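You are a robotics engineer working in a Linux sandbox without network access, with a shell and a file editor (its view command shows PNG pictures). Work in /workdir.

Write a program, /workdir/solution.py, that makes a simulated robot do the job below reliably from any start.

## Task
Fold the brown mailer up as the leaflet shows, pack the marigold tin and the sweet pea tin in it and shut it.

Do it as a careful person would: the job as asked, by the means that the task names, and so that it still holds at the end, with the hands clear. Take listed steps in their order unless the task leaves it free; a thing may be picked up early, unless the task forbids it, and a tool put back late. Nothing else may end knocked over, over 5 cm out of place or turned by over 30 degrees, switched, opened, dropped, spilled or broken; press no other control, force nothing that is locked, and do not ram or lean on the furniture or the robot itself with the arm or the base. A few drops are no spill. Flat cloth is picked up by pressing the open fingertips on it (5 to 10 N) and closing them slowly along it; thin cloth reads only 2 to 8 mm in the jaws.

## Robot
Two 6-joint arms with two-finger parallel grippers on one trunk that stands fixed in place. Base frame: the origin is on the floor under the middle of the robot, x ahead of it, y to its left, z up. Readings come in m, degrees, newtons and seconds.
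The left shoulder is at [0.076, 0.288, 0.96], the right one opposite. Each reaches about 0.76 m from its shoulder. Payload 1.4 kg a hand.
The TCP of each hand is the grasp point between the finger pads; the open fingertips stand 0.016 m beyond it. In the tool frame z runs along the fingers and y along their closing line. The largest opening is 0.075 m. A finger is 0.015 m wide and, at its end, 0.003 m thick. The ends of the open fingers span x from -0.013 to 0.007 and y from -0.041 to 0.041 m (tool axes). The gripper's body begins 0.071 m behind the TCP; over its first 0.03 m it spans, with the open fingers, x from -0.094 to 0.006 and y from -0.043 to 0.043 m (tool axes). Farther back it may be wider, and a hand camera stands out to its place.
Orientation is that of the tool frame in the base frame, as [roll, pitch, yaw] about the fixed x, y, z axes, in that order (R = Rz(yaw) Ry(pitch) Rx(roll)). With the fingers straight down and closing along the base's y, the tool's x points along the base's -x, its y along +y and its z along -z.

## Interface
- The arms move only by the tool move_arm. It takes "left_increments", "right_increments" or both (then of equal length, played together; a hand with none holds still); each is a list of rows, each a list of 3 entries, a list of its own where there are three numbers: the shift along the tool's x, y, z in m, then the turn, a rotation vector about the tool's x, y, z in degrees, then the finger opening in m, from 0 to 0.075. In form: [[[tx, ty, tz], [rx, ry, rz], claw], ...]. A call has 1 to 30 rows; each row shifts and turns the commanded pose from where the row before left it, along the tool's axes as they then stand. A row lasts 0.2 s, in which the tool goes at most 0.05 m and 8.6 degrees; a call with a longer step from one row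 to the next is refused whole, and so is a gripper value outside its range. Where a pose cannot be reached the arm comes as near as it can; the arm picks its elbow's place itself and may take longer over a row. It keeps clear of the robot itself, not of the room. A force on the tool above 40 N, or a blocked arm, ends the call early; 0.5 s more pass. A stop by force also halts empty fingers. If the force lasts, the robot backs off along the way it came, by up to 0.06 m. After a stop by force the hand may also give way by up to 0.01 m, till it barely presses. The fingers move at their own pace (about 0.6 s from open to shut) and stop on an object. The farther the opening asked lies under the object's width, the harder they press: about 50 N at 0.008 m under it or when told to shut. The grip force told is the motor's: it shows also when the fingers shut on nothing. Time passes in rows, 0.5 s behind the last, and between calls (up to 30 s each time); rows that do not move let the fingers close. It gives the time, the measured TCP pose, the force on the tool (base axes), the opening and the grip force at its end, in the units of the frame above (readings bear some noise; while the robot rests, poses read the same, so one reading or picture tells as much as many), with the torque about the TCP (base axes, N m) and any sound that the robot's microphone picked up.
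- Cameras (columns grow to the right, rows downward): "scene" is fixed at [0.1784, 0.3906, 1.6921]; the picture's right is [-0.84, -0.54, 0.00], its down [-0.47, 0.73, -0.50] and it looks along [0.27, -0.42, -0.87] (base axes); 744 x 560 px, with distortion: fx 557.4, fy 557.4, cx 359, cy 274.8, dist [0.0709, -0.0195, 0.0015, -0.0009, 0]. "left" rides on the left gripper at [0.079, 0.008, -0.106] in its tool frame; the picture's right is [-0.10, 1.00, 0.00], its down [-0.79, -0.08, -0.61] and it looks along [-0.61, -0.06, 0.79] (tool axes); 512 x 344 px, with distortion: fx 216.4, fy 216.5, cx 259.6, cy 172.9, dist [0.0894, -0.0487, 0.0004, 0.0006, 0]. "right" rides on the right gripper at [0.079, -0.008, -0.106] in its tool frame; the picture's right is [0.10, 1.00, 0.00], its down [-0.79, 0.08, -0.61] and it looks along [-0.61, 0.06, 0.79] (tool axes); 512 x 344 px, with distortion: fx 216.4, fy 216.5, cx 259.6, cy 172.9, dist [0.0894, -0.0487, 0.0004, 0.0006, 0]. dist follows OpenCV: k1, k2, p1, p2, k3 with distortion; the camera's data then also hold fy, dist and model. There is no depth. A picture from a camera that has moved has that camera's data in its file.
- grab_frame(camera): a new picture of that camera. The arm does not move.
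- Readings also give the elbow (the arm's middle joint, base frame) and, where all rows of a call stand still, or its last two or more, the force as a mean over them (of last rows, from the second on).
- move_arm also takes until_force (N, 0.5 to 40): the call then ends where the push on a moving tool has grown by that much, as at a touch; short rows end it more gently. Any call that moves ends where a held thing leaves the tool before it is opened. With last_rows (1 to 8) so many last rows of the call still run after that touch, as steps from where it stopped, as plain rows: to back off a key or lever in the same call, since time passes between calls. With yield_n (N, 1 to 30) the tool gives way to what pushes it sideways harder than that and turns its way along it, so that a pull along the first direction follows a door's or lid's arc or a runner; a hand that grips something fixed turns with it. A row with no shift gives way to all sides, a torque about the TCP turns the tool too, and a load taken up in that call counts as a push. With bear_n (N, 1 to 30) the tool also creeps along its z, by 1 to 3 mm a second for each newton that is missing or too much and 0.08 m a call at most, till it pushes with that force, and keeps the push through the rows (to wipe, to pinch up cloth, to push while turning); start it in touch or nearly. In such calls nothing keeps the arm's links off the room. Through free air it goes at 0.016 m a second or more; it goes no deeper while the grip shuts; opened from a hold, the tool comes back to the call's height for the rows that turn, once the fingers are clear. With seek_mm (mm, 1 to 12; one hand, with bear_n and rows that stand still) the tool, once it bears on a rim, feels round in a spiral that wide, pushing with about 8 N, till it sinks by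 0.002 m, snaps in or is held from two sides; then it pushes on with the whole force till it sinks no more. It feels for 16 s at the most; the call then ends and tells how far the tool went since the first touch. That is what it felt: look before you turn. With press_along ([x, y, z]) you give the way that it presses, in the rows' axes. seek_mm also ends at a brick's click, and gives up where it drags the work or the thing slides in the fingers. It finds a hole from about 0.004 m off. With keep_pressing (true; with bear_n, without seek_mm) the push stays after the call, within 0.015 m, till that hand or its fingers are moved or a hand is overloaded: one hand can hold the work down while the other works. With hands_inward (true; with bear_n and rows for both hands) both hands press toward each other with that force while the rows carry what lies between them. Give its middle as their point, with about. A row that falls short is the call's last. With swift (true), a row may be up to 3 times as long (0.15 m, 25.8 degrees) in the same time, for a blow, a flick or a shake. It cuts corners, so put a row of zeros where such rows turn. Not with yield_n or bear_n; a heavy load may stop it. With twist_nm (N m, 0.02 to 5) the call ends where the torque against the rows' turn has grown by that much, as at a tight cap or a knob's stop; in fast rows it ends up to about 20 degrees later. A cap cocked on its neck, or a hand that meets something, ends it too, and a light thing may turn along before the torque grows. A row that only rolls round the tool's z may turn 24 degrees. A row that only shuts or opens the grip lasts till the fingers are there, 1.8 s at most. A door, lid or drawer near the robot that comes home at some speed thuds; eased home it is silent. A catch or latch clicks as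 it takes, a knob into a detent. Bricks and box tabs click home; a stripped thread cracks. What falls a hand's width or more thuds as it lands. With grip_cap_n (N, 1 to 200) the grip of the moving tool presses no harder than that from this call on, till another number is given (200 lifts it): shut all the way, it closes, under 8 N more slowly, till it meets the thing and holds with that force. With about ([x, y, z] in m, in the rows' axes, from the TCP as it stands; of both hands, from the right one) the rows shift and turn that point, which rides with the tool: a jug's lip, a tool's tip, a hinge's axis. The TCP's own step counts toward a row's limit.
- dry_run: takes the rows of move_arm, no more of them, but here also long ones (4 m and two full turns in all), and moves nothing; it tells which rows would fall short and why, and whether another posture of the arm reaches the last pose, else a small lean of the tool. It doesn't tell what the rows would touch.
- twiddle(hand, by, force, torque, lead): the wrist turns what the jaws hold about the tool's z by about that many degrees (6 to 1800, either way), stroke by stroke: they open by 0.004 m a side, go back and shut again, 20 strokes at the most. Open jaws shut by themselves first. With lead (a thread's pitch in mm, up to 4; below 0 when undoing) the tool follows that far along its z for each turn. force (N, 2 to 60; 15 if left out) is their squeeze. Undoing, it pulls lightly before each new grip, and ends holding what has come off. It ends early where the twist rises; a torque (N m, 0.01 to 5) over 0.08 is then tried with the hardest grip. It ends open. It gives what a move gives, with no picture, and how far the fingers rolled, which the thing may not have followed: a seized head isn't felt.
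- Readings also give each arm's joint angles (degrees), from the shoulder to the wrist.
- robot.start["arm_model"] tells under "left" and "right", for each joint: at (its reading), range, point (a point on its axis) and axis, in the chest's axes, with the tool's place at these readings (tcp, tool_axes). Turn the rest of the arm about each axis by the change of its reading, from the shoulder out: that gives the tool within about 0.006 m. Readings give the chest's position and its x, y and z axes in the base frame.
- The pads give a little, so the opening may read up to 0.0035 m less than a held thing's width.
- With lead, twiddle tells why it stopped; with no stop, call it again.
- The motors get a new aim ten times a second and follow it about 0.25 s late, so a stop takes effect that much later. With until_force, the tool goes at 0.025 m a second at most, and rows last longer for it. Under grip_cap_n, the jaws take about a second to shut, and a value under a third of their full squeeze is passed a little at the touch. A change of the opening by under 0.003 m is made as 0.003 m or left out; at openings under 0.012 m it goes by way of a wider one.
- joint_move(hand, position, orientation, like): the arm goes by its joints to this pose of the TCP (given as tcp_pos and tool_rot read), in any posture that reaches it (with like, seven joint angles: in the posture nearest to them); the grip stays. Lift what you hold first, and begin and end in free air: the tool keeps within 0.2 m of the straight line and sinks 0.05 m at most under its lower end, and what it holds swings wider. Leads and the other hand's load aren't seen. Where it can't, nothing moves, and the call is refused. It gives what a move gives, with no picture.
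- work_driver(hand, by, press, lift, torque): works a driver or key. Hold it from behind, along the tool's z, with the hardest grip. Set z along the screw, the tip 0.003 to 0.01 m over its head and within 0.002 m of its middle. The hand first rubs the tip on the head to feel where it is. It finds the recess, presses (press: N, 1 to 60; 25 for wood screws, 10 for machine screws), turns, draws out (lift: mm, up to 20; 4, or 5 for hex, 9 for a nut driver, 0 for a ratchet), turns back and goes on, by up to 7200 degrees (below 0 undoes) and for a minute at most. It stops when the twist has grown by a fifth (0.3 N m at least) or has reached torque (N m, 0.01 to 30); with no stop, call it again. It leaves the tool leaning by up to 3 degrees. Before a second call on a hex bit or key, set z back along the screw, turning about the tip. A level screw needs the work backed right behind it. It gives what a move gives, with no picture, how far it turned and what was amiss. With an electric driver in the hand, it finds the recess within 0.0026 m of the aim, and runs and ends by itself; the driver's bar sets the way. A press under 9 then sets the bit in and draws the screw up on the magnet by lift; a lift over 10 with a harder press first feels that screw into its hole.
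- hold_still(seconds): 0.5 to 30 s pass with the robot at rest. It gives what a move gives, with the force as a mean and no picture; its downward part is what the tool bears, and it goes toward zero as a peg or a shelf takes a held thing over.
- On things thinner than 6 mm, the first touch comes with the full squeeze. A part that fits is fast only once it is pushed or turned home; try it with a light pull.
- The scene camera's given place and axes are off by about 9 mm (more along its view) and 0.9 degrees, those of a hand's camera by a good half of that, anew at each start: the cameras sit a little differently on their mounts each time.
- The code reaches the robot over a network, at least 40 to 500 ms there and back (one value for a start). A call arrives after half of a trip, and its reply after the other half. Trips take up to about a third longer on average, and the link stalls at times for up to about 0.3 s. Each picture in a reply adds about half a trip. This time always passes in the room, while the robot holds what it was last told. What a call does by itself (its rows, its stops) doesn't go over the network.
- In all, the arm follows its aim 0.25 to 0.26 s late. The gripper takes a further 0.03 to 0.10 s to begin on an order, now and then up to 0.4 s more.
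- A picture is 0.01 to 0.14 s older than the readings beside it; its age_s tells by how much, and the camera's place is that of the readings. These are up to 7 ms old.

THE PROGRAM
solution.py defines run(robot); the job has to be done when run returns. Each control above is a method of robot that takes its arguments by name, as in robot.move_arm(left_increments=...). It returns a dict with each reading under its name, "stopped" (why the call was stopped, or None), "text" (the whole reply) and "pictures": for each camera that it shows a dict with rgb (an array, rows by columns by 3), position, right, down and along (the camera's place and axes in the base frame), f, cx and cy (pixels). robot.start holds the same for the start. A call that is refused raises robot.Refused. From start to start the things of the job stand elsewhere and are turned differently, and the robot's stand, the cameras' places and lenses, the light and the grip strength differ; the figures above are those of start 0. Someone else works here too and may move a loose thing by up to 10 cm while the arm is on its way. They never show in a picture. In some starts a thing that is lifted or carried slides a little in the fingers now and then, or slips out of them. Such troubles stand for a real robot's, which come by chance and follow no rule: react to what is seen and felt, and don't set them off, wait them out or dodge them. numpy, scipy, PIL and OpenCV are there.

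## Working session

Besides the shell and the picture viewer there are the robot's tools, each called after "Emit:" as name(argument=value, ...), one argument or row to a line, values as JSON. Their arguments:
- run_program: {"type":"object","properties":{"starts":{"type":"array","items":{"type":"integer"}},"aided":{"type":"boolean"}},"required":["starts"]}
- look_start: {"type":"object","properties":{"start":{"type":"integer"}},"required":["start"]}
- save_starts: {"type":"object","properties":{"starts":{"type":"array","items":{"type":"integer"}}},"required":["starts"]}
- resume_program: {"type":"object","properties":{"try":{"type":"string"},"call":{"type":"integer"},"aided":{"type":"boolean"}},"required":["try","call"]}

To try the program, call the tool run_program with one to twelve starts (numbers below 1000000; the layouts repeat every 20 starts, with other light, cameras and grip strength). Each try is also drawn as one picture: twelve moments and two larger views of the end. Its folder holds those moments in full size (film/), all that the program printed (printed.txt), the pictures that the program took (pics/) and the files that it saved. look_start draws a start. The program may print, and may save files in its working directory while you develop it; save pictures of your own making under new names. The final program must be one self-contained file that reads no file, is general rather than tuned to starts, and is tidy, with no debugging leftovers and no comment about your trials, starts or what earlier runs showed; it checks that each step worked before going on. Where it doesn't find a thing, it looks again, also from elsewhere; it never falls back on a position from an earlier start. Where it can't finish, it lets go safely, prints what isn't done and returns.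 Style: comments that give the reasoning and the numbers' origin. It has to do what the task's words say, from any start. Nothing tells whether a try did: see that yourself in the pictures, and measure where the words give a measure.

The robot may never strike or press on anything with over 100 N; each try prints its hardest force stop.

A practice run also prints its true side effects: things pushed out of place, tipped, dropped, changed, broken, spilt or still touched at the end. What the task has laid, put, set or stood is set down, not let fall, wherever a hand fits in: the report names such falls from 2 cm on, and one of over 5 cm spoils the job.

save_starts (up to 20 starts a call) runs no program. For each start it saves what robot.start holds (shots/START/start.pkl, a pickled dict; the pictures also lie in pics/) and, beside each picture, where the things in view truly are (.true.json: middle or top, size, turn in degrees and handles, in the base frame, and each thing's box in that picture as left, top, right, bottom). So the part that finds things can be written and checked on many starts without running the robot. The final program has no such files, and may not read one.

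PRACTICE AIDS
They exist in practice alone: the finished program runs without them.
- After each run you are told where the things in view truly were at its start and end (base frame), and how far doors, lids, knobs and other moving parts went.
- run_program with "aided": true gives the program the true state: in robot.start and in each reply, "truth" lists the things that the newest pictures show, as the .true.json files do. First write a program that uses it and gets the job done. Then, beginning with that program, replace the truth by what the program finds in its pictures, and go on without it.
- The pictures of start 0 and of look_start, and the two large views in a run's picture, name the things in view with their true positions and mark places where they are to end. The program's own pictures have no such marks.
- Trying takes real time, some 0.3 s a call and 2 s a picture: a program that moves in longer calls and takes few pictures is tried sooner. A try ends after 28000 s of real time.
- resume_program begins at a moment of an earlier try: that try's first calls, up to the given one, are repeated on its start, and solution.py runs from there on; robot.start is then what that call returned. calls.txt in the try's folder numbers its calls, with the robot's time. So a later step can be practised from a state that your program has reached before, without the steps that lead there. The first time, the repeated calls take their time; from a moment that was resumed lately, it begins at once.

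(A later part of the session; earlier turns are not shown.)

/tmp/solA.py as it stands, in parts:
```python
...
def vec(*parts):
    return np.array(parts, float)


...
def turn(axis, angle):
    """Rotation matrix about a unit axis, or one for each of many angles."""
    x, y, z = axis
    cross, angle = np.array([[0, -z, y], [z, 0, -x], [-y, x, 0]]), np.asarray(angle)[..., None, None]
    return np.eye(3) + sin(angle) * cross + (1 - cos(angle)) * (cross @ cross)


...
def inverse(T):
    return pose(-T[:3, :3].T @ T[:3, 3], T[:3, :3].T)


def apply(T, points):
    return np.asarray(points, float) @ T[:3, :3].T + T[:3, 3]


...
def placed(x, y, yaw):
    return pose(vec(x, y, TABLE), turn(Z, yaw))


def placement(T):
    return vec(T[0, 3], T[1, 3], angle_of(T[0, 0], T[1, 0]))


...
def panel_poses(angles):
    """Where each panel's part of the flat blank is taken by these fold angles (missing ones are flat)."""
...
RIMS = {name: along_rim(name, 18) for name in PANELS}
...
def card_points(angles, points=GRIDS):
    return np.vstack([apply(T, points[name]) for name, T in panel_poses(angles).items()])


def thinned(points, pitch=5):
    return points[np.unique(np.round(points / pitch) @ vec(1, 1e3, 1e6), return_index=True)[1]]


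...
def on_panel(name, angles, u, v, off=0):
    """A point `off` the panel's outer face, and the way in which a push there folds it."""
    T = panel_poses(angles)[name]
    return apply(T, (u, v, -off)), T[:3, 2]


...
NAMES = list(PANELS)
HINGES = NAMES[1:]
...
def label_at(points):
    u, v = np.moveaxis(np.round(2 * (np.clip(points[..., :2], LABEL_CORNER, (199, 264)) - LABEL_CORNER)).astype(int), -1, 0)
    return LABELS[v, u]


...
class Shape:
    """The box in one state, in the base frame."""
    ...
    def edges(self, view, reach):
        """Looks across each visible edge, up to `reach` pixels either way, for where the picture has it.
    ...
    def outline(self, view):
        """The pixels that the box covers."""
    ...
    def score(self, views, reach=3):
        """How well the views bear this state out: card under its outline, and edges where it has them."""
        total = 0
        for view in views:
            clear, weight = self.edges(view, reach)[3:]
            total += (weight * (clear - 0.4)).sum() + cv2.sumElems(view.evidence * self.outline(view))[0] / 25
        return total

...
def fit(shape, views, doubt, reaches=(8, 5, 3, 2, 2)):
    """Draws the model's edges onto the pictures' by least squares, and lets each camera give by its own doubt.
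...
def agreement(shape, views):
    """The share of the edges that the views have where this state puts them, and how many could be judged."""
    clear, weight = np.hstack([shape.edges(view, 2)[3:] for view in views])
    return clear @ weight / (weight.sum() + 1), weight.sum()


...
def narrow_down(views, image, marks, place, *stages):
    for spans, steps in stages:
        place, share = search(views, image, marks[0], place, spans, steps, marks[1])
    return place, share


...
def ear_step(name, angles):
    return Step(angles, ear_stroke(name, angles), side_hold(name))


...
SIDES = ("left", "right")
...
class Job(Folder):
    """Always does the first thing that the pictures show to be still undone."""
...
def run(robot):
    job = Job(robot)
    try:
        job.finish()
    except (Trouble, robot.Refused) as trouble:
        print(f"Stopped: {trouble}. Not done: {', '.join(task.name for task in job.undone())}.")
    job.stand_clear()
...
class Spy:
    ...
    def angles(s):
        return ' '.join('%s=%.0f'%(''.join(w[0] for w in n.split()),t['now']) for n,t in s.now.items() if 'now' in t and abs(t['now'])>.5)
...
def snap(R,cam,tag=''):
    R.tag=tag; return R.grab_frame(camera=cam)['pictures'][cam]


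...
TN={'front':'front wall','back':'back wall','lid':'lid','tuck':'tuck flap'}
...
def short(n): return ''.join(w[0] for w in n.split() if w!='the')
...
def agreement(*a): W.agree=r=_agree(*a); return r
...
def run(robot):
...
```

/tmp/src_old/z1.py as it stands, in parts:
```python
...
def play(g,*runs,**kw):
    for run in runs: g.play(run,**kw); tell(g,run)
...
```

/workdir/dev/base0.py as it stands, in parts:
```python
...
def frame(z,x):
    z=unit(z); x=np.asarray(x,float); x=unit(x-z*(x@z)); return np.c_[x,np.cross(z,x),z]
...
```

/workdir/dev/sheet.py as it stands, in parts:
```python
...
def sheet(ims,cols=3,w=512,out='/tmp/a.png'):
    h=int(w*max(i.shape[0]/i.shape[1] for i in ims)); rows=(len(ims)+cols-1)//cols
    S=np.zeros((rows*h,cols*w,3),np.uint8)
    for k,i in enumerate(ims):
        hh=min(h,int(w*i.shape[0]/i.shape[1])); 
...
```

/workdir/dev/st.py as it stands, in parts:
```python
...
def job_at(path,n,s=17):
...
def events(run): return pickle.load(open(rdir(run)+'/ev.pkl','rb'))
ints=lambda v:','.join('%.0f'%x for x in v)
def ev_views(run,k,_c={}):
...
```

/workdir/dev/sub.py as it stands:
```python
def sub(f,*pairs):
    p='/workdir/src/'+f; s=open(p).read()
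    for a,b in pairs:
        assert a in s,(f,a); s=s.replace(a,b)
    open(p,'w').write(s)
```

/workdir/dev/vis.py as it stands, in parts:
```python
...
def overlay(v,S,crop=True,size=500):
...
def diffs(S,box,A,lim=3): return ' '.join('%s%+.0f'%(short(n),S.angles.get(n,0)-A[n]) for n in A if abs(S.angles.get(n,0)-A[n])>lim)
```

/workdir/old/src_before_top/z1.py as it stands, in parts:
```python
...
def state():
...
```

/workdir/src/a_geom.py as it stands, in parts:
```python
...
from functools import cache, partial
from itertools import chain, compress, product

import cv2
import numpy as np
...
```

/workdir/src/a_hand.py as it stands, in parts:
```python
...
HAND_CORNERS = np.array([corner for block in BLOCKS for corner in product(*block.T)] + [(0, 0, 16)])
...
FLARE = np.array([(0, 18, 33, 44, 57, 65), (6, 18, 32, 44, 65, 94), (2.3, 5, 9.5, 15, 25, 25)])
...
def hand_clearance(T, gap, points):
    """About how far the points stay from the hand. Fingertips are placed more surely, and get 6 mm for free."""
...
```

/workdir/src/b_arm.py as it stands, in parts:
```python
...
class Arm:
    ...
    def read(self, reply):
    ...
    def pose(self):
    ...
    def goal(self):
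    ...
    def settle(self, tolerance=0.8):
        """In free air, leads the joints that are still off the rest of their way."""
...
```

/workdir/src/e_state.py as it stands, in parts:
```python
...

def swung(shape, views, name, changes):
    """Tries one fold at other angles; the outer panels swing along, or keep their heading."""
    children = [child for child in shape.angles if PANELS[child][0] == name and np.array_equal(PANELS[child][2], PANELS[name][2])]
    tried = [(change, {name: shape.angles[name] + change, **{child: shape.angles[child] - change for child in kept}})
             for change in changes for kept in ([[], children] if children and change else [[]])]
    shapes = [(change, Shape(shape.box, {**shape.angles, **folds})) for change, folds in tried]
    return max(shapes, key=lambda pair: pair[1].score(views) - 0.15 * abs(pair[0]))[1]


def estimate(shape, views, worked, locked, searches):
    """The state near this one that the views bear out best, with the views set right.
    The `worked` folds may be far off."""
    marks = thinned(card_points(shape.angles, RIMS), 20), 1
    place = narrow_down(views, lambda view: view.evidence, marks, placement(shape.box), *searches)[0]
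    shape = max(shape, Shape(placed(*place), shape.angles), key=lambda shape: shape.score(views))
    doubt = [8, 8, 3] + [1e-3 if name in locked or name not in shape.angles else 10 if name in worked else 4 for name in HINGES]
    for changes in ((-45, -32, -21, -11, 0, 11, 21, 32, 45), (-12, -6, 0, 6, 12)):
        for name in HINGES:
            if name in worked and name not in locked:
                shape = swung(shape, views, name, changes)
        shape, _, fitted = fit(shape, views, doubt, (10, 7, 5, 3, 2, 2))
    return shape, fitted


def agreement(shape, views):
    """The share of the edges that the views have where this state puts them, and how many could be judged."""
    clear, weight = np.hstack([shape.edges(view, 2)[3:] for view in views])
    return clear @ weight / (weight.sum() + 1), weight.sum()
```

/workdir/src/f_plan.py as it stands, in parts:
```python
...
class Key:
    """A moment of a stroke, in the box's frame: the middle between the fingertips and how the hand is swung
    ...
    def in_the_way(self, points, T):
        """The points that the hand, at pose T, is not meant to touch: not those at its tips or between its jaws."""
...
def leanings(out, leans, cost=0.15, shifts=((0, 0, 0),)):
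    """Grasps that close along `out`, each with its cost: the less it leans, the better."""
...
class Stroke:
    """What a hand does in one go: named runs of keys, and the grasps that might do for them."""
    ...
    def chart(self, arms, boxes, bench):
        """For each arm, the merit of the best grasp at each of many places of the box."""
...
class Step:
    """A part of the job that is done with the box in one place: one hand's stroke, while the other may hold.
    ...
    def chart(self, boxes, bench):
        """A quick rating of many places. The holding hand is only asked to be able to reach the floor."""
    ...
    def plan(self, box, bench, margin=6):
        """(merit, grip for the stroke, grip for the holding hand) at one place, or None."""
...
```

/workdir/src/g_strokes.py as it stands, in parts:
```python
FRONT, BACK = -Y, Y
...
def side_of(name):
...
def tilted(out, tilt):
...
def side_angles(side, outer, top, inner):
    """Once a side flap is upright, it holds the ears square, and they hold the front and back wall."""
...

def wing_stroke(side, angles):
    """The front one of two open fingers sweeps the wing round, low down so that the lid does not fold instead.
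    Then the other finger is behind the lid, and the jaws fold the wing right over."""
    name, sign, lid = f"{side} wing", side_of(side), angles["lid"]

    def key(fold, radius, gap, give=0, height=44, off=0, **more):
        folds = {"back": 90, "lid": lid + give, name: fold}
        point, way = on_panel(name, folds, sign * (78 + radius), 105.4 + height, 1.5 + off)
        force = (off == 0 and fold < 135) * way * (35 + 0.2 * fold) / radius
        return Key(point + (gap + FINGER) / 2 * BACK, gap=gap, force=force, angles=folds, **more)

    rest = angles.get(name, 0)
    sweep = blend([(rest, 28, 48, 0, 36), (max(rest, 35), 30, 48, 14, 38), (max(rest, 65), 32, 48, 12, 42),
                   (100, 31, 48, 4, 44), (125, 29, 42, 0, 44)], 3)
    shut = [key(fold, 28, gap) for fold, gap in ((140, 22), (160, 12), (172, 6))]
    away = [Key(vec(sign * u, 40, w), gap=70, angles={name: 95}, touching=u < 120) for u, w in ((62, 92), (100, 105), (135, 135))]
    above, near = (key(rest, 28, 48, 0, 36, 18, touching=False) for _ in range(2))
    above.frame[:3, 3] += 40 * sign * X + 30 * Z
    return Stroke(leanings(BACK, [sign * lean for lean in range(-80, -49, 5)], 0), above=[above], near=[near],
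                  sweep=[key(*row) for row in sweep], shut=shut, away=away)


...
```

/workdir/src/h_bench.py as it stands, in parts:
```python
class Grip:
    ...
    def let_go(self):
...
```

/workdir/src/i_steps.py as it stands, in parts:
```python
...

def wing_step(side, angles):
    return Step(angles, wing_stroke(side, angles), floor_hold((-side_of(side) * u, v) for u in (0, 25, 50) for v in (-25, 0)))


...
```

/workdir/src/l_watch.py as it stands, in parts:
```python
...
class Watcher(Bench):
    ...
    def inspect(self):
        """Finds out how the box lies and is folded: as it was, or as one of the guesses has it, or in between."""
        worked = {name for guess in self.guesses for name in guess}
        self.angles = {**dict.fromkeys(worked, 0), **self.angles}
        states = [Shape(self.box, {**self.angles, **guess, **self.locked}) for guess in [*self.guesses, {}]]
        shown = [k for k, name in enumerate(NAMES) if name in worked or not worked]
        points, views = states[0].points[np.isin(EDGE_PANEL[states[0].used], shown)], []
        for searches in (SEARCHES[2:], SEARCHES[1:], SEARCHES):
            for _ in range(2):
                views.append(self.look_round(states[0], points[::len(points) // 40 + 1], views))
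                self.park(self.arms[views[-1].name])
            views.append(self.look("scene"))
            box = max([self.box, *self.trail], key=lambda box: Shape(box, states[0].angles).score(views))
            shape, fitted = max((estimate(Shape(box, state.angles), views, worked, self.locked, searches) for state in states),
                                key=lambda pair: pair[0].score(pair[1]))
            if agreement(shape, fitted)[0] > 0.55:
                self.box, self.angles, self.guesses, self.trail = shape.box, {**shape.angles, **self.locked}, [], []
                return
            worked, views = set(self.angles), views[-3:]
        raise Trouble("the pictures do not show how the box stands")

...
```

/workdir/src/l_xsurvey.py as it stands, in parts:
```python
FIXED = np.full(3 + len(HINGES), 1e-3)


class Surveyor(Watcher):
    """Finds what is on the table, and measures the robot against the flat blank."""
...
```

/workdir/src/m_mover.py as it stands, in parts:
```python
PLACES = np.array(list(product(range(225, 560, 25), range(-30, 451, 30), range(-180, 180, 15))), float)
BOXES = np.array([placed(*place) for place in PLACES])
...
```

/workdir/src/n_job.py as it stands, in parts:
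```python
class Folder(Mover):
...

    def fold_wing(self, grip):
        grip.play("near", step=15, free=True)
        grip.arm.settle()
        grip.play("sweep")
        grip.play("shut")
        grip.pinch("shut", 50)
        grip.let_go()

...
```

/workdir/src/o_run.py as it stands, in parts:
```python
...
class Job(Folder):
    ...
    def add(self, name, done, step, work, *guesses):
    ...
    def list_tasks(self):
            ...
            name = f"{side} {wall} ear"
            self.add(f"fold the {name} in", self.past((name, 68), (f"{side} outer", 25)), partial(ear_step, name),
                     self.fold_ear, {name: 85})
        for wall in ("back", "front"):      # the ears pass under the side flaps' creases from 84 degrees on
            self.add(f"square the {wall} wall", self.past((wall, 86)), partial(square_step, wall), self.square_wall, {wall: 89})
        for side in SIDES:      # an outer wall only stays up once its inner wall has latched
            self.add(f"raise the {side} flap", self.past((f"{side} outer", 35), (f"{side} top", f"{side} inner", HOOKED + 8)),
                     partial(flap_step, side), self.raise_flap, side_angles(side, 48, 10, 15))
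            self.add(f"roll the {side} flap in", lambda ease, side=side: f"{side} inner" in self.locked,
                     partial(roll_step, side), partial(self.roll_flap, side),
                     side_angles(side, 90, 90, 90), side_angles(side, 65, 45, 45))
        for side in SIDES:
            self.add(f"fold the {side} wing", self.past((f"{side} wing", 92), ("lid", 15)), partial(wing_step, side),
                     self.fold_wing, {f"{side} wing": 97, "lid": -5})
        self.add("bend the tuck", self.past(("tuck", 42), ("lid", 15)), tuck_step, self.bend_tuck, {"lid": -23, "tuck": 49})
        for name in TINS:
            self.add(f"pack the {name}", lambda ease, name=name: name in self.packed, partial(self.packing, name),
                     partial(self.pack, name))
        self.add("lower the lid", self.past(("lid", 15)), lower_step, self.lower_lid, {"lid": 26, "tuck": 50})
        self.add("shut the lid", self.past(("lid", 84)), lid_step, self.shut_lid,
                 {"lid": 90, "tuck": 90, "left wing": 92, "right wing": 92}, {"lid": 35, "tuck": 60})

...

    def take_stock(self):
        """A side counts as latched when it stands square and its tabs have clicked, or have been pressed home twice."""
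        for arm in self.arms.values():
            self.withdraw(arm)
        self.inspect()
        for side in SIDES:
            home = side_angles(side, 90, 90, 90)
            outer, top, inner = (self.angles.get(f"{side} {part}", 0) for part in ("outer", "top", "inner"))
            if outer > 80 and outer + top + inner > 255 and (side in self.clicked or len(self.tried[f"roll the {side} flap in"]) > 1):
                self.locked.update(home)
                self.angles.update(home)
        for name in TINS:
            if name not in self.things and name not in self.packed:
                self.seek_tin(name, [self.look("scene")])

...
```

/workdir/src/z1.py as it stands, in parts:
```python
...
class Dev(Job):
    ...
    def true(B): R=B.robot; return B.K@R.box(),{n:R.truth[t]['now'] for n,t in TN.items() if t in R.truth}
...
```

```bash
cd /workdir; cat > /tmp/d2.py <<'E'
exec(open('/workdir/dev/st.py').read())
ims=[]
for run,k in(('080_start17',48),('080_start17',82)):
    e,V=ev_views(run,k); box,A=e['true']; b,G=e['got']; A={n:A[n] for n in G}
    tiny=[8,8,3]+[1e-3]*len(HINGES)
    for name,S in(('true',Shape(box,A)),('got',Shape(b,G))):
        S,_,F=fit(S,V,tiny,(5,3,2,2)); print(k,name,[round(S.score([v])) for v in F],[round(cv2.sumElems(v.evidence*S.outline(v))[0]/25) for v in F],agreement(S,F))
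        if k==48: ims+=[overlay(v,S,size=420) for v in F]
sheet(ims,3,420)
E
OMP_NUM_THREADS=1 python3 /tmp/d2.py
```

```text
48 true [1343, 1351, 733] [1174, 1190, 615] (np.float64(0.8504454429679447), np.float64(948.261225851186))
48 got [1307, 1325, 724] [1174, 1190, 615] (np.float64(0.7633738811951883), np.float64(947.965904491359))
82 true [1126, 1155, 352] [1001, 1021, 295] (np.float64(0.7469161642840634), np.float64(738.2250324909222))
82 got [1132, 1146, 340] [1001, 1020, 295] (np.float64(0.7637997654122511), np.float64(717.7009835709721))
```

View /tmp/a.png

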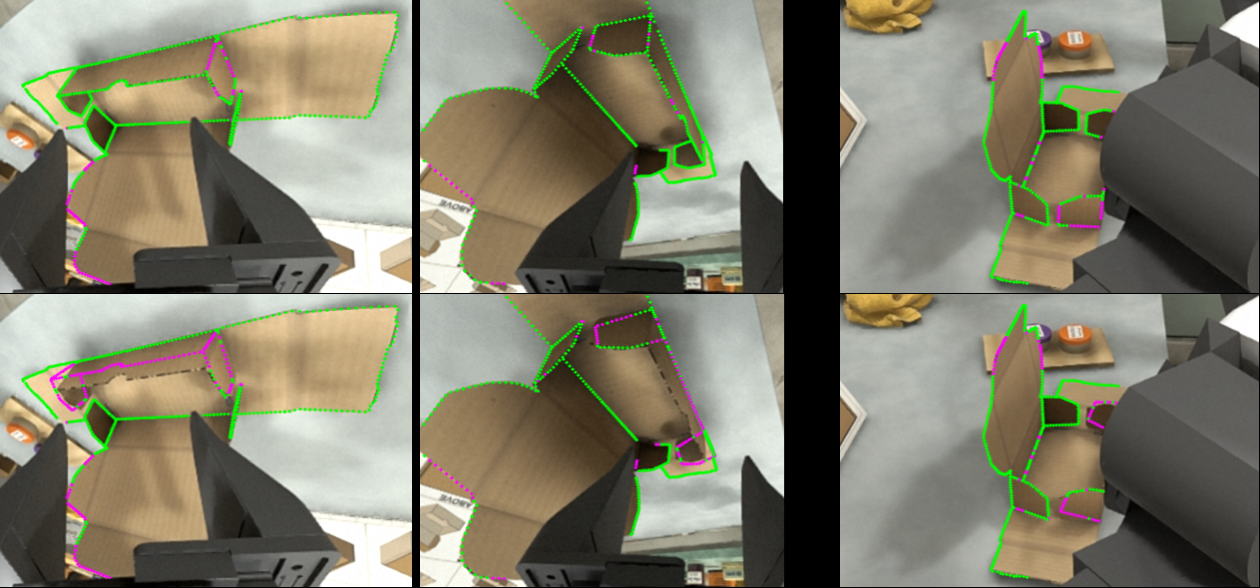

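```bash
cd /workdir; cat > /tmp/e.py <<'E'
exec(open('/workdir/dev/sub.py').read())
s=open('/workdir/src/e_state.py').read()
a=s.index('def estimate'); b=s.index('def agreement')
s=s[:a]+'''def estimate(shape, views, worked, locked, searches):
    """The state near this one that the views bear out best, with the views set right.
    The `worked` folds may be far off; they are only tried elsewhere once the cameras have been set right."""
    marks = thinned(card_points(shape.angles, RIMS), 20), 1
    place = narrow_down(views, lambda view: view.evidence, marks, placement(shape.box), *searches)[0]
    shape = max(shape, Shape(placed(*place), shape.angles), key=lambda shape: shape.score(views))
    doubt = [8, 8, 3] + [1e-3 if name in locked or name not in shape.angles else 10 if name in worked else 4 for name in HINGES]
    found = [fit(shape, views, doubt, (10, 7, 5, 3, 2, 2))[::2]]
    for changes in (range(-48, 49, 8), range(-12, 13, 6)):
        shape, fitted = found[-1]
        for name in HINGES:
            if name in worked and name not in locked:
                shape = swung(shape, fitted, name, changes)
        if shape.angles == found[-1][0].angles:
            break
        found.append(fit(shape, views, doubt, (8, 5, 3, 2, 2))[::2])
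    return found


def likeliest(states, views, worked, locked, searches):
    """The best of what is found from each of some expected states. A degree off the expected costs as in `swung`."""
    return max(((shape.score(fitted) - 0.15 * sum(abs(shape.angles[name] - angle) for name, angle in state.angles.items()),
                 shape, fitted) for state in states for shape, fitted in estimate(state, views, worked, locked, searches)),
               key=lambda entry: entry[0])[1:]


'''+s[b:]
open('/workdir/src/e_state.py','w').write(s)
sub('l_watch.py',('''        worked = {name for guess in self.guesses for name in guess}
        self.angles = {**dict.fromkeys(worked, 0), **self.angles}
''','''        self.angles = {**{name: 0 for guess in self.guesses for name in guess}, **self.angles}
        changes = {name: abs(angle - self.angles[name]) for guess in self.guesses[:1] for name, angle in guess.items()}
        worked = {name for name, change in changes.items() if change > 14 or change == max(changes.values())}
'''),('''            shape, fitted = max((estimate(Shape(box, state.angles), views, worked, self.locked, searches) for state in states),
                                key=lambda pair: pair[0].score(pair[1]))
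''','''            shape, fitted = likeliest([Shape(box, state.angles) for state in states], views, worked, self.locked, searches)
'''))
E
python3 /tmp/e.py; cat > dev/evalins.py <<'E'
exec(open('/workdir/dev/st.py').read())
def one(run,k):
    e,V=ev_views(run,k); V=V[:3]; B=Job.__new__(Job); B.box,B.angles,B.guesses,B.trail,B.locked=e['box'],dict(e['angles']),list(e['guesses']),list(e['trail']),e['locked']
    it=iter(V); B.look_round=lambda *a:next(it); B.look=lambda c:next(it); B.park=lambda a:None; B.arms=defaultdict(int)
    t=time.time()
    try: B.inspect()
    except StopIteration: return run[9:],k,short(e['task']),'LOW',99,0
    box,A=e['true']; fresh=load_fresh(run,e); d=placement(inverse(box)@B.box); err={n:B.angles[n]-A[n] for n in B.angles if n in A and TN[n] in fresh and n not in B.locked}
    for s in SIDES:
        if s+' top' in err and s+' inner' in err: err[s+' inner']+=err.pop(s+' top')
    worst=max([abs(x) for x in err.values()]+[abs(d*[1,1,3]).max()])
    return run[9:],k,short(e['task']),' '.join('%s%.0f%+.0f'%(short(n),A[n],x) for n,x in err.items() if abs(x)>4)+(' d'+ints(d) if abs(d*[1,1,3]).max()>6 else ''),worst,time.time()-t
def load_fresh(run,e): return {n for l in ev_views.__defaults__[0][run][0][e['first']:e['last']] for n in l['fresh']}
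if __name__=='__main__':
    R=[one(run,k) for run in sys.argv[2:] for k,e in enumerate(events(run)) if e['kind']=='inspect' and (e['guesses'] or e['trail']) and e['true']]
    print(len(R),'worst>4,8,15:',[sum(r[4]>x for r in R) for x in(4,8,15)],'cpu %.1f'%np.mean([r[5] for r in R])); print('; '.join(' '.join(map(str,r[:4])) for r in R if r[4]>float(sys.argv[1])))
E
export OMP_NUM_THREADS=1; python3 dev/evalins.py 6 080_start17 080_start19 > /tmp/o1.txt 2>&1 & python3 dev/evalins.py 6 080_start0 080_start9; wait; cat /tmp/o1.txt
```

```text
81 worst>4,8,15: [np.int64(20), np.int64(14), np.int64(3)] cpu 0.7
0 61 rtrf l-9-9 ro0-4 ri10+10; 0 66 rtrf l-9-8 rw0-8 lw-0-6; 0 69 rtrf l-9-10 rfe83-4 rw0-5 lw-0-5; 0 71 rtrfi l-9-10 rw0-5 lw-0-6; 0 77 rtrfi l-9-10 rw0-4 lw-0-5; 0 81 rtrfi l-9-10 rw0-6 lw-0-5; 0 85 rtrfi l-9-10 t11+4 rw0-8 lw-0-4; 0 88 rtrfi l-9-5 ri92-29 rw0-6; 0 90 rtrfi l-9-4 rbe89+23 ri92-27 rw0-5; 0 124 stl LOW; 9 47 ftrbei rbe75-12; 9 54 stfw f90-12; 9 56 stfw f88-12; 9 64 stfw f91-9
66 worst>4,8,15: [np.int64(19), np.int64(12), np.int64(9)] cpu 0.6
17 35 ftlfei f90+9 t15-12 rfe-37+7 lfe5-12; 17 41 ftrbei t15+7 rbe76-194; 17 82 rtrfi ri92-30; 17 84 rtrfi ri92-26; 17 88 rtrfi ri92-27; 17 93 rtrfi rbe90+18 rfe90+24 ri92-29; 17 97 rtrfi ri92-33; 17 100 rtrfi rbe90+24 rfe90+26 ri92-47; 17 106 ftrw t17-29; 17 132 stl t51-9; 17 135 stl t50-14 lw95+6; 19 22 rtbw l90-14 t-12+20 lw-1+13
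```

```bash
cd /workdir; cat > /tmp/d3.py <<'E'
__name__='x'; exec(open('/workdir/dev/evalins.py').read())
_e=estimate; CASES=eval(sys.argv[1]); ims=[]
def estimate(state,views,worked,locked,searches):
    f=_e(state,views,worked,locked,searches)
    for S,F in f: print('   %.0f'%S.score(F),'pen %.0f'%(.15*sum(abs(S.angles[n]-a) for n,a in state.angles.items())),ints([S.score([v]) for v in F]),diffs(S,None,TA,4),ints(placement(inverse(TB)@S.box)))
    G.append((f,views)); return f
for run,k in CASES:
    e,V=ev_views(run,k); TB,TA=e['true']; G=[]; TA={n:a for n,a in TA.items() if n in e['got'][1]}; print(run,k); one(run,k)
    S,_,F=fit(Shape(TB,TA),V[:3],[8,8,3]+[1e-3]*len(HINGES),(8,5,3,2,2)); print('   true %.0f'%S.score(F),ints([S.score([v]) for v in F]))
    ims+=[overlay(v,S,size=330) for v in F]
sheet(ims,3,330)
E
OMP_NUM_THREADS=1 python3 /tmp/d3.py "[('080_start9',54),('080_start17',82),('080_start17',41),('080_start0',69)]"
```

```text
080_start9 54
   2737 pen 3 1244,1271,223 f-13 1,1,0
   2738 pen 3 1245,1271,222 f-12 1,1,0
   2743 pen 4 1245,1273,226 f-12 1,1,0
   2736 pen 2 1244,1269,223 f-13 1,1,0
   2738 pen 2 1245,1271,222 f-13 1,1,0
   2743 pen 2 1245,1272,226 f-12 1,1,0
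   true 2793 1273,1295,226
080_start17 82
   2615 pen 6 1134,1141,340 rt-28 -1,1,0
   2615 pen 6 1133,1142,340 rt-29 -1,1,0
   2618 pen 9 1132,1144,342 rt-32 ri+13 -1,1,0
   2600 pen 6 1114,1146,340 rt-43 ri-44 rbe-4 -2,0,0
   2612 pen 7 1127,1147,339 rt-37 ri-54 -1,0,0
   2606 pen 8 1127,1141,338 rt-34 ri-56 -1,1,0
   1825 pen 3 907,703,215 ro-48 rt-69 ri-89 rbe-8 -1,0,0
   2612 pen 17 1126,1147,339 rt-37 ri-56 -1,0,0
   2610 pen 19 1129,1142,339 rt-33 ri-48 -1,1,0
   true 2632 1126,1155,352
080_start17 41
   4101 pen 7 2144,1377,579 l+8 t+4 lw-7 rw-6 -1,0,0
   3962 pen 7 2109,1309,544 l+8 t+4 lw-7 ri+5 rw-6 rbe-121 -1,0,0
   4195 pen 16 2123,1447,624 t+7 rbe-194 -1,0,0
   true 4346 2166,1474,706
080_start0 69
   2914 pen 3 1260,933,721 f+6 b+7 l-10 lt+12 li-11 lw-5 rw-6 -1,1,-0
   2914 pen 5 1260,933,721 f+6 b+7 l-10 lt+12 li-11 lw-5 rt+8 ri-7 rw-5 rfe-4 -1,0,-0
   2932 pen 7 1263,940,729 f+6 b+7 l-10 lt+12 li-11 lw-5 rt+14 ri-13 rw-5 rfe-4 -1,0,-0
   2573 pen 13 1165,707,701 f+6 b+7 l-10 lt+12 li-11 lw-6 ro-17 rt-65 ri-5 rw-5 rbe-4 -0,0,0
   2782 pen 19 1206,871,705 f+6 b+7 l-10 lt+12 li-11 lw-5 ro+26 rt-56 rw-5 rfe-4 -0,0,-0
   true 2981 1275,967,739
```

View /tmp/a.png

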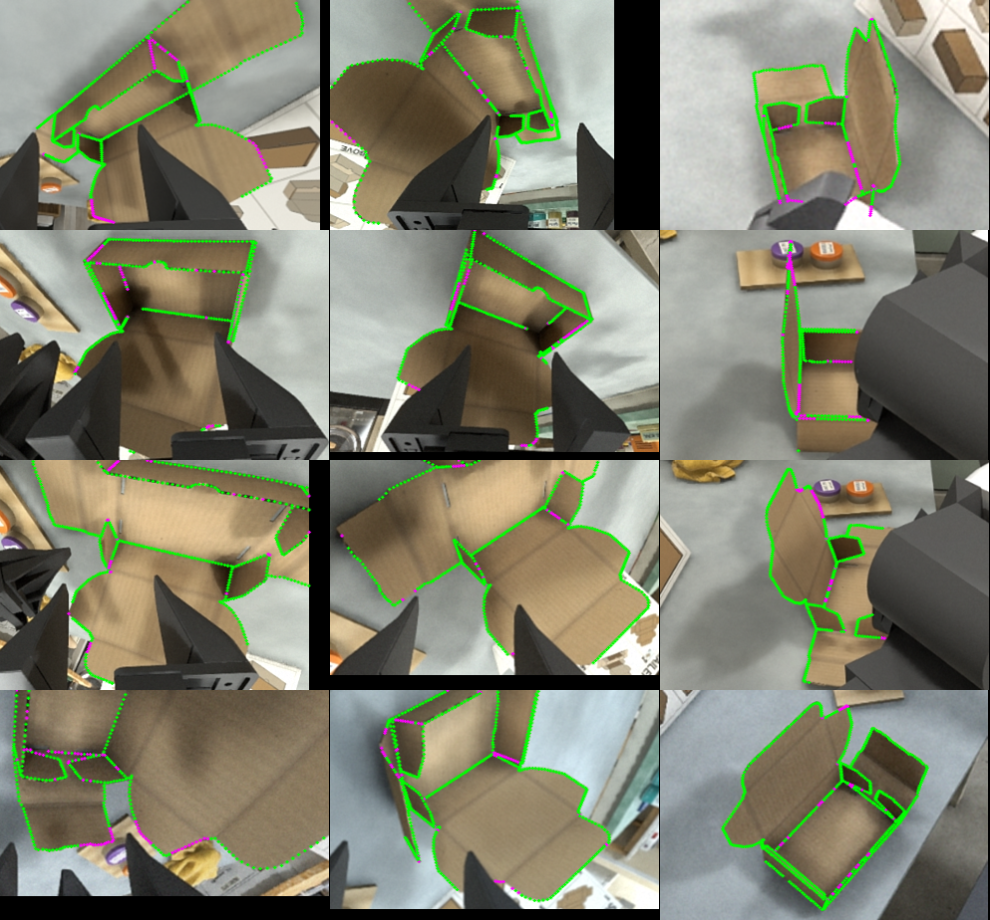

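```bash
cd /workdir; cat > /tmp/e.py <<'E'
exec(open('/workdir/dev/sub.py').read())
s=open('/workdir/src/e_state.py').read()
a=s.index('def estimate'); b=s.index('def agreement')
s=s[:a]+'''def estimate(expected, views, worked, locked, searches):
    """The state near the expected one that the views bear out best: its merit, its shape, and the views set right.

    A fit that looks far for its edges finds folds that have moved, but may also drag them to false edges. So one that
    only sets the cameras right competes with it, and the winner's folds are tried elsewhere: far off, if they were `worked`.
    """
    def fitted(shape, views, doubt, reaches):
        shape, _, views = fit(shape, views, doubt, reaches)
        return shape.score(views) - STRAY * sum(abs(shape.angles[name] - angle) for name, angle in expected.angles.items()), shape, views

    marks = thinned(card_points(expected.angles, RIMS), 20), 1
    place = narrow_down(views, lambda view: view.evidence, marks, placement(expected.box), *searches)[0]
    shape = max(expected, Shape(placed(*place), expected.angles), key=lambda shape: shape.score(views))
    free = [name for name in HINGES if name in shape.angles and name not in locked]
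    doubt = [8, 8, 3] + [1e-3 if name not in free else 10 if name in worked and "top" not in name else 4 for name in HINGES]
    still = fitted(shape, views, np.r_[doubt[:3], FIXED[3:]], (10, 7, 5, 3))
    best = max(fitted(*still[1:], doubt, (3, 2, 2)), fitted(shape, views, doubt, (10, 7, 5, 3, 2, 2)), key=itemgetter(0))
    for names, changes in ((worked, range(-48, 49, 8)), (free, range(-12, 13, 4)), (free, (-6, -3, 0, 3, 6))):
        shape = best[1]
        for name in free:
            if name in names and "top" not in name:     # the top is too narrow to tell its fold from the next
                shape = swung(shape, best[2], name, changes)
        best = max(best, fitted(shape, best[2], doubt, (5, 3, 2, 2)), key=itemgetter(0))
    return best


'''+s[b:]
s=s.replace('- 0.15 * abs(pair[0])','- STRAY * abs(pair[0])').replace('\n\n\ndef swung','\nSTRAY = 0.15    # what it costs a fold, in well seen edge samples, to be a degree off the expected\nFIXED = np.full(3 + len(HINGES), 1e-3)\n\n\ndef swung',1)
open('/workdir/src/e_state.py','w').write(s)
sub('l_xsurvey.py',('FIXED = np.full(3 + len(HINGES), 1e-3)\n\n\n',''))
sub('a_geom.py',('import chain, compress, product\n','import chain, compress, product\nfrom operator import itemgetter\n'))
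sub('l_watch.py',('''            shape, fitted = likeliest([Shape(box, state.angles) for state in states], views, worked, self.locked, searches)
''','''            _, shape, fitted = max((estimate(Shape(box, state.angles), views, worked, self.locked, searches) for state in states),
                                   key=itemgetter(0))
'''))
E
python3 /tmp/e.py; sed -i 's/B.box,B.angles,B.guesses,B.trail,B.locked=e\[.box.\],dict(e\[.angles.\]),list(e\[.guesses.\]),list(e\[.trail.\]),e\[.locked.\]/&; B.locked={n:a for n,a in B.locked.items() if len(B.locked)>10 or n not in("front","back")}/' dev/evalins.py
export OMP_NUM_THREADS=1; python3 dev/evalins.py 6 080_start17 080_start19 080_start2 080_start12 > /tmp/o1.txt 2>&1 & python3 dev/evalins.py 6 080_start0 080_start9; wait; cat /tmp/o1.txt
```

```text
81 worst>4,8,15: [np.int64(11), np.int64(4), np.int64(3)] cpu 2.6
0 88 rtrfi rbe89+10 ri92-11; 0 90 rtrfi rbe89+16 ri92-23; 0 93 rtrfi rfe90+7; 0 117 ltl l-22-6 t50+5; 0 124 stl LOW; 9 29 ftlbei rbe-38+16 rfe-36+4
82 worst>4,8,15: [np.int64(15), np.int64(8), np.int64(5)] cpu 2.1
17 82 rtrfi t15+10 rbe90+5 ri92-5; 17 84 rtrfi rbe90+5 rfe90+5 ri92-7; 17 88 rtrfi rfe90-17 ri92-25; 17 91 rtrfi rfe90+7; 17 93 rtrfi rbe90+22 rfe90+20 ri92-23; 17 97 rtrfi ri92-25; 17 100 rtrfi rbe90+22 rfe90+20 ri92+5; 17 132 stl t51-8; 17 135 stl t50-15 lw95+8; 19 22 rtbw t-12+15 lw-1+5
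```

```bash
cd /workdir; cat > /tmp/e.py <<'E'
exec(open('/workdir/dev/sub.py').read())
sub('o_run.py',('''            self.add(f"roll the {side} flap in", lambda ease, side=side: f"{side} inner" in self.locked,
                     partial(roll_step, side), partial(self.roll_flap, side),
                     side_angles(side, 90, 90, 90), side_angles(side, 65, 45, 45))
''','''            self.add(f"roll the {side} flap in", lambda ease, side=side: self.stands(side), partial(roll_step, side),
                     partial(self.roll_flap, side), side_angles(side, 90, 90, 90), side_angles(side, 55, 42, 62))
            self.add(f"press the {side} side home", lambda ease, side=side: f"{side} inner" in self.locked,
                     partial(home_step, side), partial(self.press_home, side), side_angles(side, 90, 90, 90))
'''),('{"lid": 35, "tuck": 60})','{"lid": 50, "tuck": 60})'),
('''    def take_stock(self):
        """A side counts as latched when it stands square and its tabs have clicked, or have been pressed home twice."""''',
'''    def stands(self, side):
        outer, top, inner = (self.angles.get(f"{side} {part}", 0) for part in ("outer", "top", "inner"))
        return outer > 80 and (side in self.clicked or outer + top + inner > 235)

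    def take_stock(self):
        """A side counts as latched when it stands and its tabs have clicked, or have been pressed on twice.
        Once both are, they hold the front and the back wall square as well."""'''),
('''            home = side_angles(side, 90, 90, 90)
            outer, top, inner = (self.angles.get(f"{side} {part}", 0) for part in ("outer", "top", "inner"))
            if outer > 80 and outer + top + inner > 255 and (side in self.clicked or len(self.tried[f"roll the {side} flap in"]) > 1):
                self.locked.update(home)
                self.angles.update(home)
''','''            if self.stands(side) and (side in self.clicked or len(self.tried[f"press the {side} side home"]) > 1):
                both = all(f"{other} inner" in self.locked for other in SIDES if other != side)
                self.locked.update({name: 90 for name in side_angles(side, 90, 90, 90) if both or side in name})
        self.angles.update(self.locked)
'''))
sub('n_job.py',('''    def fold_wing(self''','''    def press_home(self, side, grip):
        clicks = grip.arm.clicks
        grip.play("near", step=15, free=True)
        grip.arm.settle()
        grip.play("press", step=3)
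        grip.let_go()
        if grip.arm.clicks > clicks:
            self.clicked.add(side)

    def fold_wing(self'''))
sub('i_steps.py',('''def wing_step(''','''def home_step(side, angles):
    return Step(angles, home_stroke(side))


def wing_step('''))
sub('g_strokes.py',('''def wing_stroke(''','''def home_stroke(side):
    """Shut fingertips, set with their width across a side wall, press on its top."""
    key = lambda height, **more: Key(vec(83.3 * side_of(side), 0, 53.5 + height), **more)
    return Stroke(leanings(BACK, range(-24, 25, 8), 0.3, [(0, v, 0) for v in (-20, -10, 0)]), above=[key(50, touching=False)],
                  near=[key(8)], press=[key(1), key(0, force=-18 * Z)], away=[key(8), key(50, touching=False)])


def wing_stroke('''))
E
python3 /tmp/e.py; cat > src/t1.py <<'E'
import sys; OUT=sys.stdout
def report(B,grip,tag,names):
    R=B.robot; snap(R,'scene'); snap(R,grip.arm.hand); snap(R,grip.arm.partner.hand); box,A=B.true(); T=inverse(B.box)@grip.arm.pose(); G=inverse(B.box)@grip.arm.goal()
    print(tag,*['%s%.0f'%(short(n),A[n]) for n in names],'box',ints(placement(inverse(B.box)@box)),'off',ints(apply(T,16*Z)-apply(G,16*Z)),file=OUT)
def setup(B):
    def work(grip):
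        N=('left front ear','front','left outer'); grip.play("near", step=15, free=True); grip.arm.settle(); report(B,grip,'near',N)
        ks=grip.stroke.runs['over']
        for k in range(0,len(ks)):
            grip.play(ks[k:k+1])
            if k<8 or k%2==0: report(B,grip,'%.0f'%(ks[k].angles[N[0]]-10),N)
        raise KeyboardInterrupt
    k=[t.name for t in B.tasks].index('fold the left front ear in'); B.tasks[k]=B.tasks[k]._replace(work=work)
E
python3 ck.py 080_start17 354; ./mk.sh y_ck.py z1.py t1.py; OMP_NUM_THREADS=1 python3 dev/mockck.py 17 300 | tail -5 | cut -c1-300
```

```text
/workdir/runs/080_start17
halted 413 calls, cpu 5 again: {} help 0

354 flfei ;l 8
halted
```

Emit:
resume_program(
  try="080_start17",
  call=354,
  aided=true,
)

```text
start 17: the program ran to its end; ended at 964 s after 64 calls; force stops 0; side effects: wj mailer is still touched; wj mailer left front ear is still touched; picture: runs/085_start17/film.png
truly, at the start (base frame, m): brown mailer middle [0.356, 0.076, 0.741], turned -77.0 degrees; marigold tin middle [0.4, -0.254, 0.764], turned -82.0 degrees; brown mailer inside top [0.36, 0.076, 0.742], turned -77.0 degrees; sweet pea tin middle [0.49, -0.235, 0.764], turned -74.0 degrees; brown mailer front wall middle [0.279, 0.058, 0.741], turned to 0.0 degrees (shut 90.0, open 0.0); brown mailer left front ear middle [0.256, 0.162, 0.741], turned to -0.0 degrees (shut 90.0, open 0.0); brown mailer left outer wall middle [0.331, 0.185, 0.741], turned to -0.0 degrees (shut 90.0, open 0.0); brown mailer left wall top middle [0.324, 0.212, 0.741], turned to 0.0 degrees (shut 90.0, open 0.0); brown mailer back wall middle [0.434, 0.094, 0.741], turned to -0.0 degrees (shut 90.0, open 0.0); brown mailer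 left back ear middle [0.408, 0.197, 0.741], turned to 0.0 degrees (shut 90.0, open 0.0); brown mailer right front ear middle [0.304, -0.046, 0.741], turned to -0.0 degrees (shut 90.0, open 0.0); brown mailer right outer wall middle [0.381, -0.034, 0.741], turned to -0.0 degrees (shut 90.0, open 0.0); brown mailer left inner wall middle [0.318, 0.239, 0.741], turned to 0.0 degrees (shut 90.0, open 0.0); seed tin board middle [0.445, -0.244, 0.745], turned -78.0 degrees; brown mailer right wall top middle [0.388, -0.061, 0.741], turned to 0.0 degrees (shut 90.0, open 0.0); brown mailer right back ear middle [0.456, -0.011, 0.741], turned to 0.0 degrees (shut 90.0, open 0.0)
truly, at the end (base frame, m): brown mailer middle [0.376, 0.036, 0.742], turned -88.0 degrees; brown mailer inside top [0.38, 0.036, 0.743], turned -88.0 degrees; sweet pea tin middle [0.465, -0.251, 0.764], turned -74.0 degrees; brown mailer left front ear middle [0.335, 0.137, 0.766], turned to 35.2 degrees (shut 90.0, open 0.0); brown mailer back wall middle [0.432, 0.038, 0.768], turned to 84.0 degrees (shut 90.0, open 0.0); brown mailer left outer wall middle [0.372, 0.148, 0.742], turned to -2.7 degrees (shut 90.0, open 0.0); brown mailer right outer wall middle [0.38, -0.076, 0.741], turned to 0.9 degrees (shut 90.0, open 0.0); brown mailer right back ear middle [0.45, -0.063, 0.764], turned to -37.7 degrees (shut 90.0, open 0.0); brown mailer front wall middle [0.326, 0.034, 0.767], turned to 96.7 degrees (shut 90.0, open 0.0); brown mailer left wall top middle [0.371, 0.176, 0.741], turned to 2.2 degrees (shut 90.0, open 0.0); brown mailer left back ear middle [0.407, 0.127, 0.77], turned to 74.3 degrees (shut 90.0, open 0.0); brown mailer right front ear middle [0.315, -0.068, 0.767], turned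 to -37.3 degrees (shut 90.0, open 0.0); brown mailer right wall top middle [0.381, -0.104, 0.741], turned to 0.4 degrees (shut 90.0, open 0.0); brown mailer left inner wall middle [0.37, 0.204, 0.746], turned to 11.1 degrees (shut 90.0, open 0.0); brown mailer lid middle [0.448, 0.038, 0.844], turned to -8.3 degrees (shut 90.0, open 0.0); brown mailer right lid wing middle [0.452, -0.059, 0.845], turned to -1.3 degrees (shut 90.0, open 0.0)
truly, parts that move: brown mailer front wall turns from 90 (shut) to 0 (open) degrees: 0 at the start, 0 to 162.9 on the way, 96.7 at the end; brown mailer left front ear turns from 90 (shut) to 0 (open) degrees: -0 at the start, -73.2 to 35.2 on the way, 35.2 at the end; brown mailer left outer wall turns from 90 (shut) to 0 (open) degrees: -0 at the start, -3.9 to 0.2 on the way, -2.7 at the end; brown mailer left wall top turns from 90 (shut) to 0 (open) degrees: 0 at the start, 0 to 6.2 on the way, 2.2 at the end; brown mailer back wall turns from 90 (shut) to 0 (open) degrees: -0 at the start, -0.1 to 163.1 on the way, 84 at the end; brown mailer left back ear turns from 90 (shut) to 0 (open) degrees: 0 at the start, -73.5 to 144.4 on the way, 74.3 at the end; brown mailer right front ear turns from 90 (shut) to 0 (open) degrees: -0 at the start, -73.2 to 0.1 on the way, -37.3 at the end; brown mailer right outer wall turns from 90 (shut) to 0 (open) degrees: -0 at the start, -0.1 to 0.9 on the way, 0.9 at the end
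near lfe-37 f88 lo0 box -0,-1,-0 off -0,-0,0
-37 lfe-32 f88 lo0 box -0,-1,-0 off 2,3,1
-23 lfe-20 f88 lo0 box -0,-1,-0 off 3,3,2
-9 lfe-9 f88 lo0 box -0,-1,-0 off 2,3,3
4 lfe5 f88 lo0 box -0,-1,-0 off 2,3,2
18 lfe18 f90 lo0 box -0,-1,-0 off 2,1,1
32 lfe32 f93 lo0 box -0,-1,-0 off 2,1,1
45 lfe34 f94 lo-0 box -0,-1,-0 off -3,-5,1
59 lfe34 f95 lo-1 box -0,-1,-0 off -8,-12,1
73 lfe34 f95 lo-1 box -0,-1,-0 off -15,-17,-1
100 lfe34 f98 lo-4 box 2,0,-1 off -23,-22,-8
128 lfe35 f98 lo-4 box 4,1,-1 off -26,-25,-9
155 lfe35 f97 lo-3 box 5,1,-1 off -27,-26,-8
halted 418 calls, cpu 6 again: {} help 0
```

```bash
cd /workdir; cat > /tmp/c2.py <<'E'
exec(open('/workdir/dev/st.py').read())
def contact(name,angles,G,keys):
    o=[]
    for k in keys:
        a=k.angles[name]-10; T=k.frame@G; P=apply(T,np.array([(x,s*y,16-b) for b in np.arange(0,66,2) for s in(-1,1) for y in(np.interp(b,FLARE[0],FLARE[2]),) for x in np.linspace(7 if b>0 else 4,-np.interp(b,FLARE[0],FLARE[1]),6)]))
        L=apply(inverse(panel_poses({**angles,name:a})[name]),P); on=label_at(L)==NAMES.index(name); d=-L[on,2]; h=abs(L[on,1])-53.5
        o.append('%.0f:%s'%(a,'/'.join('%.0f'%d[(h>lo)&(h<=hi)].min(initial=99) for lo,hi in((0,16),(16,30),(30,55)))))
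    print(' '.join(o))
for run,s,n,name in(('080_start17',17,354,'left front ear'),('080_start17',17,380,'left front ear'),('080_start0',0,344,'left front ear'),('080_start9',9,368,'left front ear'),('080_start17',17,427,'right front ear'),('080_start17',17,403,'right back ear')):
    B=job_at(run,n,s)
    for a in B.arms.values(): a.refused=[]
    st=ear_step(name,B.angles); p=st.plan(B.box,B); G=p[1].chosen; print(n,name,'x',ints(10*G[:3,0]),'z',ints(10*G[:3,2])); contact(name,B.angles,G,st.stroke.runs['over'][1:9])
E
OMP_NUM_THREADS=1 python3 /tmp/c2.py
```

```text
354 left front ear x -9,5,1 z -1,-0,-10
-23:0/-1/-0 -9:2/2/2 4:2/3/1 18:2/2/-0 32:1/0/-2 45:0/-0/-3 59:-0/-1/-5 73:-0/-2/-5
380 left front ear x -10,-3,-1 z 1,0,-10
15:0/-0/-1 26:0/0/1 37:0/0/1 47:1/1/2 58:1/1/3 69:1/1/3 80:2/1/3 90:3/1/3
344 left front ear x -10,3,1 z -1,-1,-10
-23:2/0/-1 -9:2/1/-2 4:1/-1/-4 18:0/-1/-5 32:-0/-2/-5 46:-0/-2/-5 59:-1/-2/-5 73:-0/-2/-4
368 left front ear x -10,0,0 z 0,0,-10
9:-0/-1/-3 20:-0/-1/-2 32:-0/-1/-2 43:-0/-1/-1 54:-0/-0/-1 65:-0/-0/-0 77:0/0/-0 88:1/-0/-1
427 right front ear x 9,5,-0 z 1,-1,-10
-23:0/-3/-4 -10:1/-1/-1 4:2/1/-2 18:1/0/-3 31:1/-1/-3 45:0/-1/-4 59:-0/-1/-3 73:-0/-1/-3
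403 right back ear x 0,-10,0 z 0,0,-10
-24:-2/-4/-5 -10:-2/-3/-3 4:-2/-1/5 17:-2/-1/7 31:-1/0/9 45:-1/2/11 59:0/3/13 72:1/3/15
```

```bash
cd /workdir; cat > /tmp/c3.py <<'E'
exec(open('/tmp/c2.py').read().split('for run,s,n,name')[0])
def ear_stroke(name, angles):
    side, wall = side_of(name), -1 if "front" in name else 1
    def key(radius, angle, now, torque=0, height=None, **more):
        turned = max(angle, 0)
        height = np.interp(angle, (-40, 0, 70, 150), HT) if height is None else height
        point, way = on_panel(name, {**angles, name: angle}, side * (83.4 + radius), wall * (53.5 + height), 5)
        heading, tilt = wall*(H0 - RATE * turned), T0 + 0.08 * turned
        swing = turn(Z, side * heading) @ tilted(side * X, tilt)
        return Key(point, swing, force=way * torque / radius, angles={name: now}, **more)
    rest = angles.get(name, 0)
    return Stroke(leanings(side * X, range(-10, 11, 5), 0.2),
                  above=[key(42, rest - 22, rest, height=72, touching=False)],
                  near=[key(40, rest - 22, rest, touching=False)],
                  over=[key(38, a, a + 10, 15 + 0.15 * a) for a in np.linspace(rest, END, 15)],
                  back=[key(38, a, max(a + 10, 85)) for a in np.linspace(END-15, 55, 7)],
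                  away=[key(55, 50, 85, height=h, touching=False) for h in (30, 75)])
HT=(20,8,16,22); END=165
for H0,RATE,T0,cases in[(*x,((354,'left front ear'),(427,'right front ear'))) for x in((17,.43,42),(30,.4,36),(35,.35,36))]+[(17,.43,42,((403,'right back ear'),))]:
  for n,name in cases:
    B=job_at('080_start17',n,17)
    for a in B.arms.values(): a.refused=[]
    st=ear_step(name,B.angles); c=st.chart(BOXES,B); p=st.plan(B.box,B); print(H0,RATE,T0,name,'here',p and round(p[0]),'best %.0f'%c.max(),'n>0',(c>0).sum(),'yaws',ints(np.unique(PLACES[c>0,2])))
    if p and n!=427: contact(name,B.angles,p[1].chosen,st.stroke.runs['over'][2::2])
E
OMP_NUM_THREADS=1 python3 /tmp/c3.py
```

```text
17 0.43 42 left front ear here None best -99 n>0 0 yaws 
17 0.43 42 right front ear here None best -99 n>0 0 yaws 
30 0.4 36 left front ear here None best -99 n>0 0 yaws 
30 0.4 36 right front ear here None best -99 n>0 0 yaws 
35 0.35 36 left front ear here None best -99 n>0 0 yaws 
35 0.35 36 right front ear here None best -99 n>0 0 yaws 
17 0.43 42 right back ear here 10 best 10 n>0 84 yaws -180,-165,-150,-120,-105,-90,165
-9:-2/-2/-2 20:-2/-1/7 49:1/-0/10 78:4/1/11 107:99/3/12 136:99/3/10 165:99/2/7
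```

```bash
cd /workdir; cat > /tmp/c4.py <<'E'
exec(open('/tmp/c3.py').read().split('for H0,RATE')[0])
B=job_at('080_start17',354,17); name='left front ear'
for H0,RATE,T0 in((30,.4,36),(35,.3,30)):
    st=ear_step(name,B.angles).stroke
    for G in st.grasps[4:6]:
        print(H0,'x',ints(G[:3,0]),[(round(k.angles[name]-10),round(hand_clearance(k.frame@G,k.gap,k.in_the_way(o,k.frame@G))),round(apply(k.frame@G,HAND_CORNERS[:-1])[:,2].min())) for k,o in zip(st.checked,st.raised)])
        contact(name,B.angles,G,st.runs['over'][2::2])
E
OMP_NUM_THREADS=1 python3 /tmp/c4.py
```

```text
30 x 0,-1,0 [(-47, 28, 116), (-47, 28, 116), (-47, -4, 64), (-8, 7, 56), (35, 13, 54), (79, 0, 54), (122, -14, 52), (165, -27, 48), (150, -23, 50), (102, -13, 53), (75, 19, 55), (75, 37, 116)]
-8:-3/-9/-2 21:-1/-3/7 50:0/1/7 79:5/2/10 107:99/3/10 136:99/2/7 165:99/1/4
30 x -0,1,0 [(-47, 28, 116), (-47, 28, 116), (-47, 17, 64), (-8, 14, 56), (35, 13, 54), (79, 13, 54), (122, -14, 52), (165, -16, 48), (150, -15, 50), (102, 0, 53), (75, 22, 55), (75, 37, 116)]
-8:-2/-1/1 21:-1/0/5 50:1/1/8 79:6/2/10 107:99/3/10 136:99/1/5 165:99/0/1
35 x 0,-1,0 [(-47, 31, 125), (-47, 31, 125), (-47, -4, 73), (-8, 7, 65), (35, 13, 63), (79, 8, 64), (122, -9, 61), (165, -7, 57), (150, -10, 60), (102, -9, 62), (75, 21, 64), (75, 37, 125)]
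-8:-3/-9/-6 21:-1/-2/3 50:1/1/7 79:7/3/10 107:99/2/7 136:99/0/4 165:99/-1/1
35 x -0,1,0 [(-47, 31, 125), (-47, 31, 125), (-47, 18, 73), (-8, 12, 65), (35, 14, 63), (79, 16, 64), (122, -2, 61), (165, -8, 57), (150, -7, 60), (102, 11, 62), (75, 21, 64), (75, 37, 125)]
-8:-2/-1/0 21:-1/1/4 50:2/2/8 79:7/3/10 107:99/1/4 136:99/-0/-3 165:99/-3/-11
```

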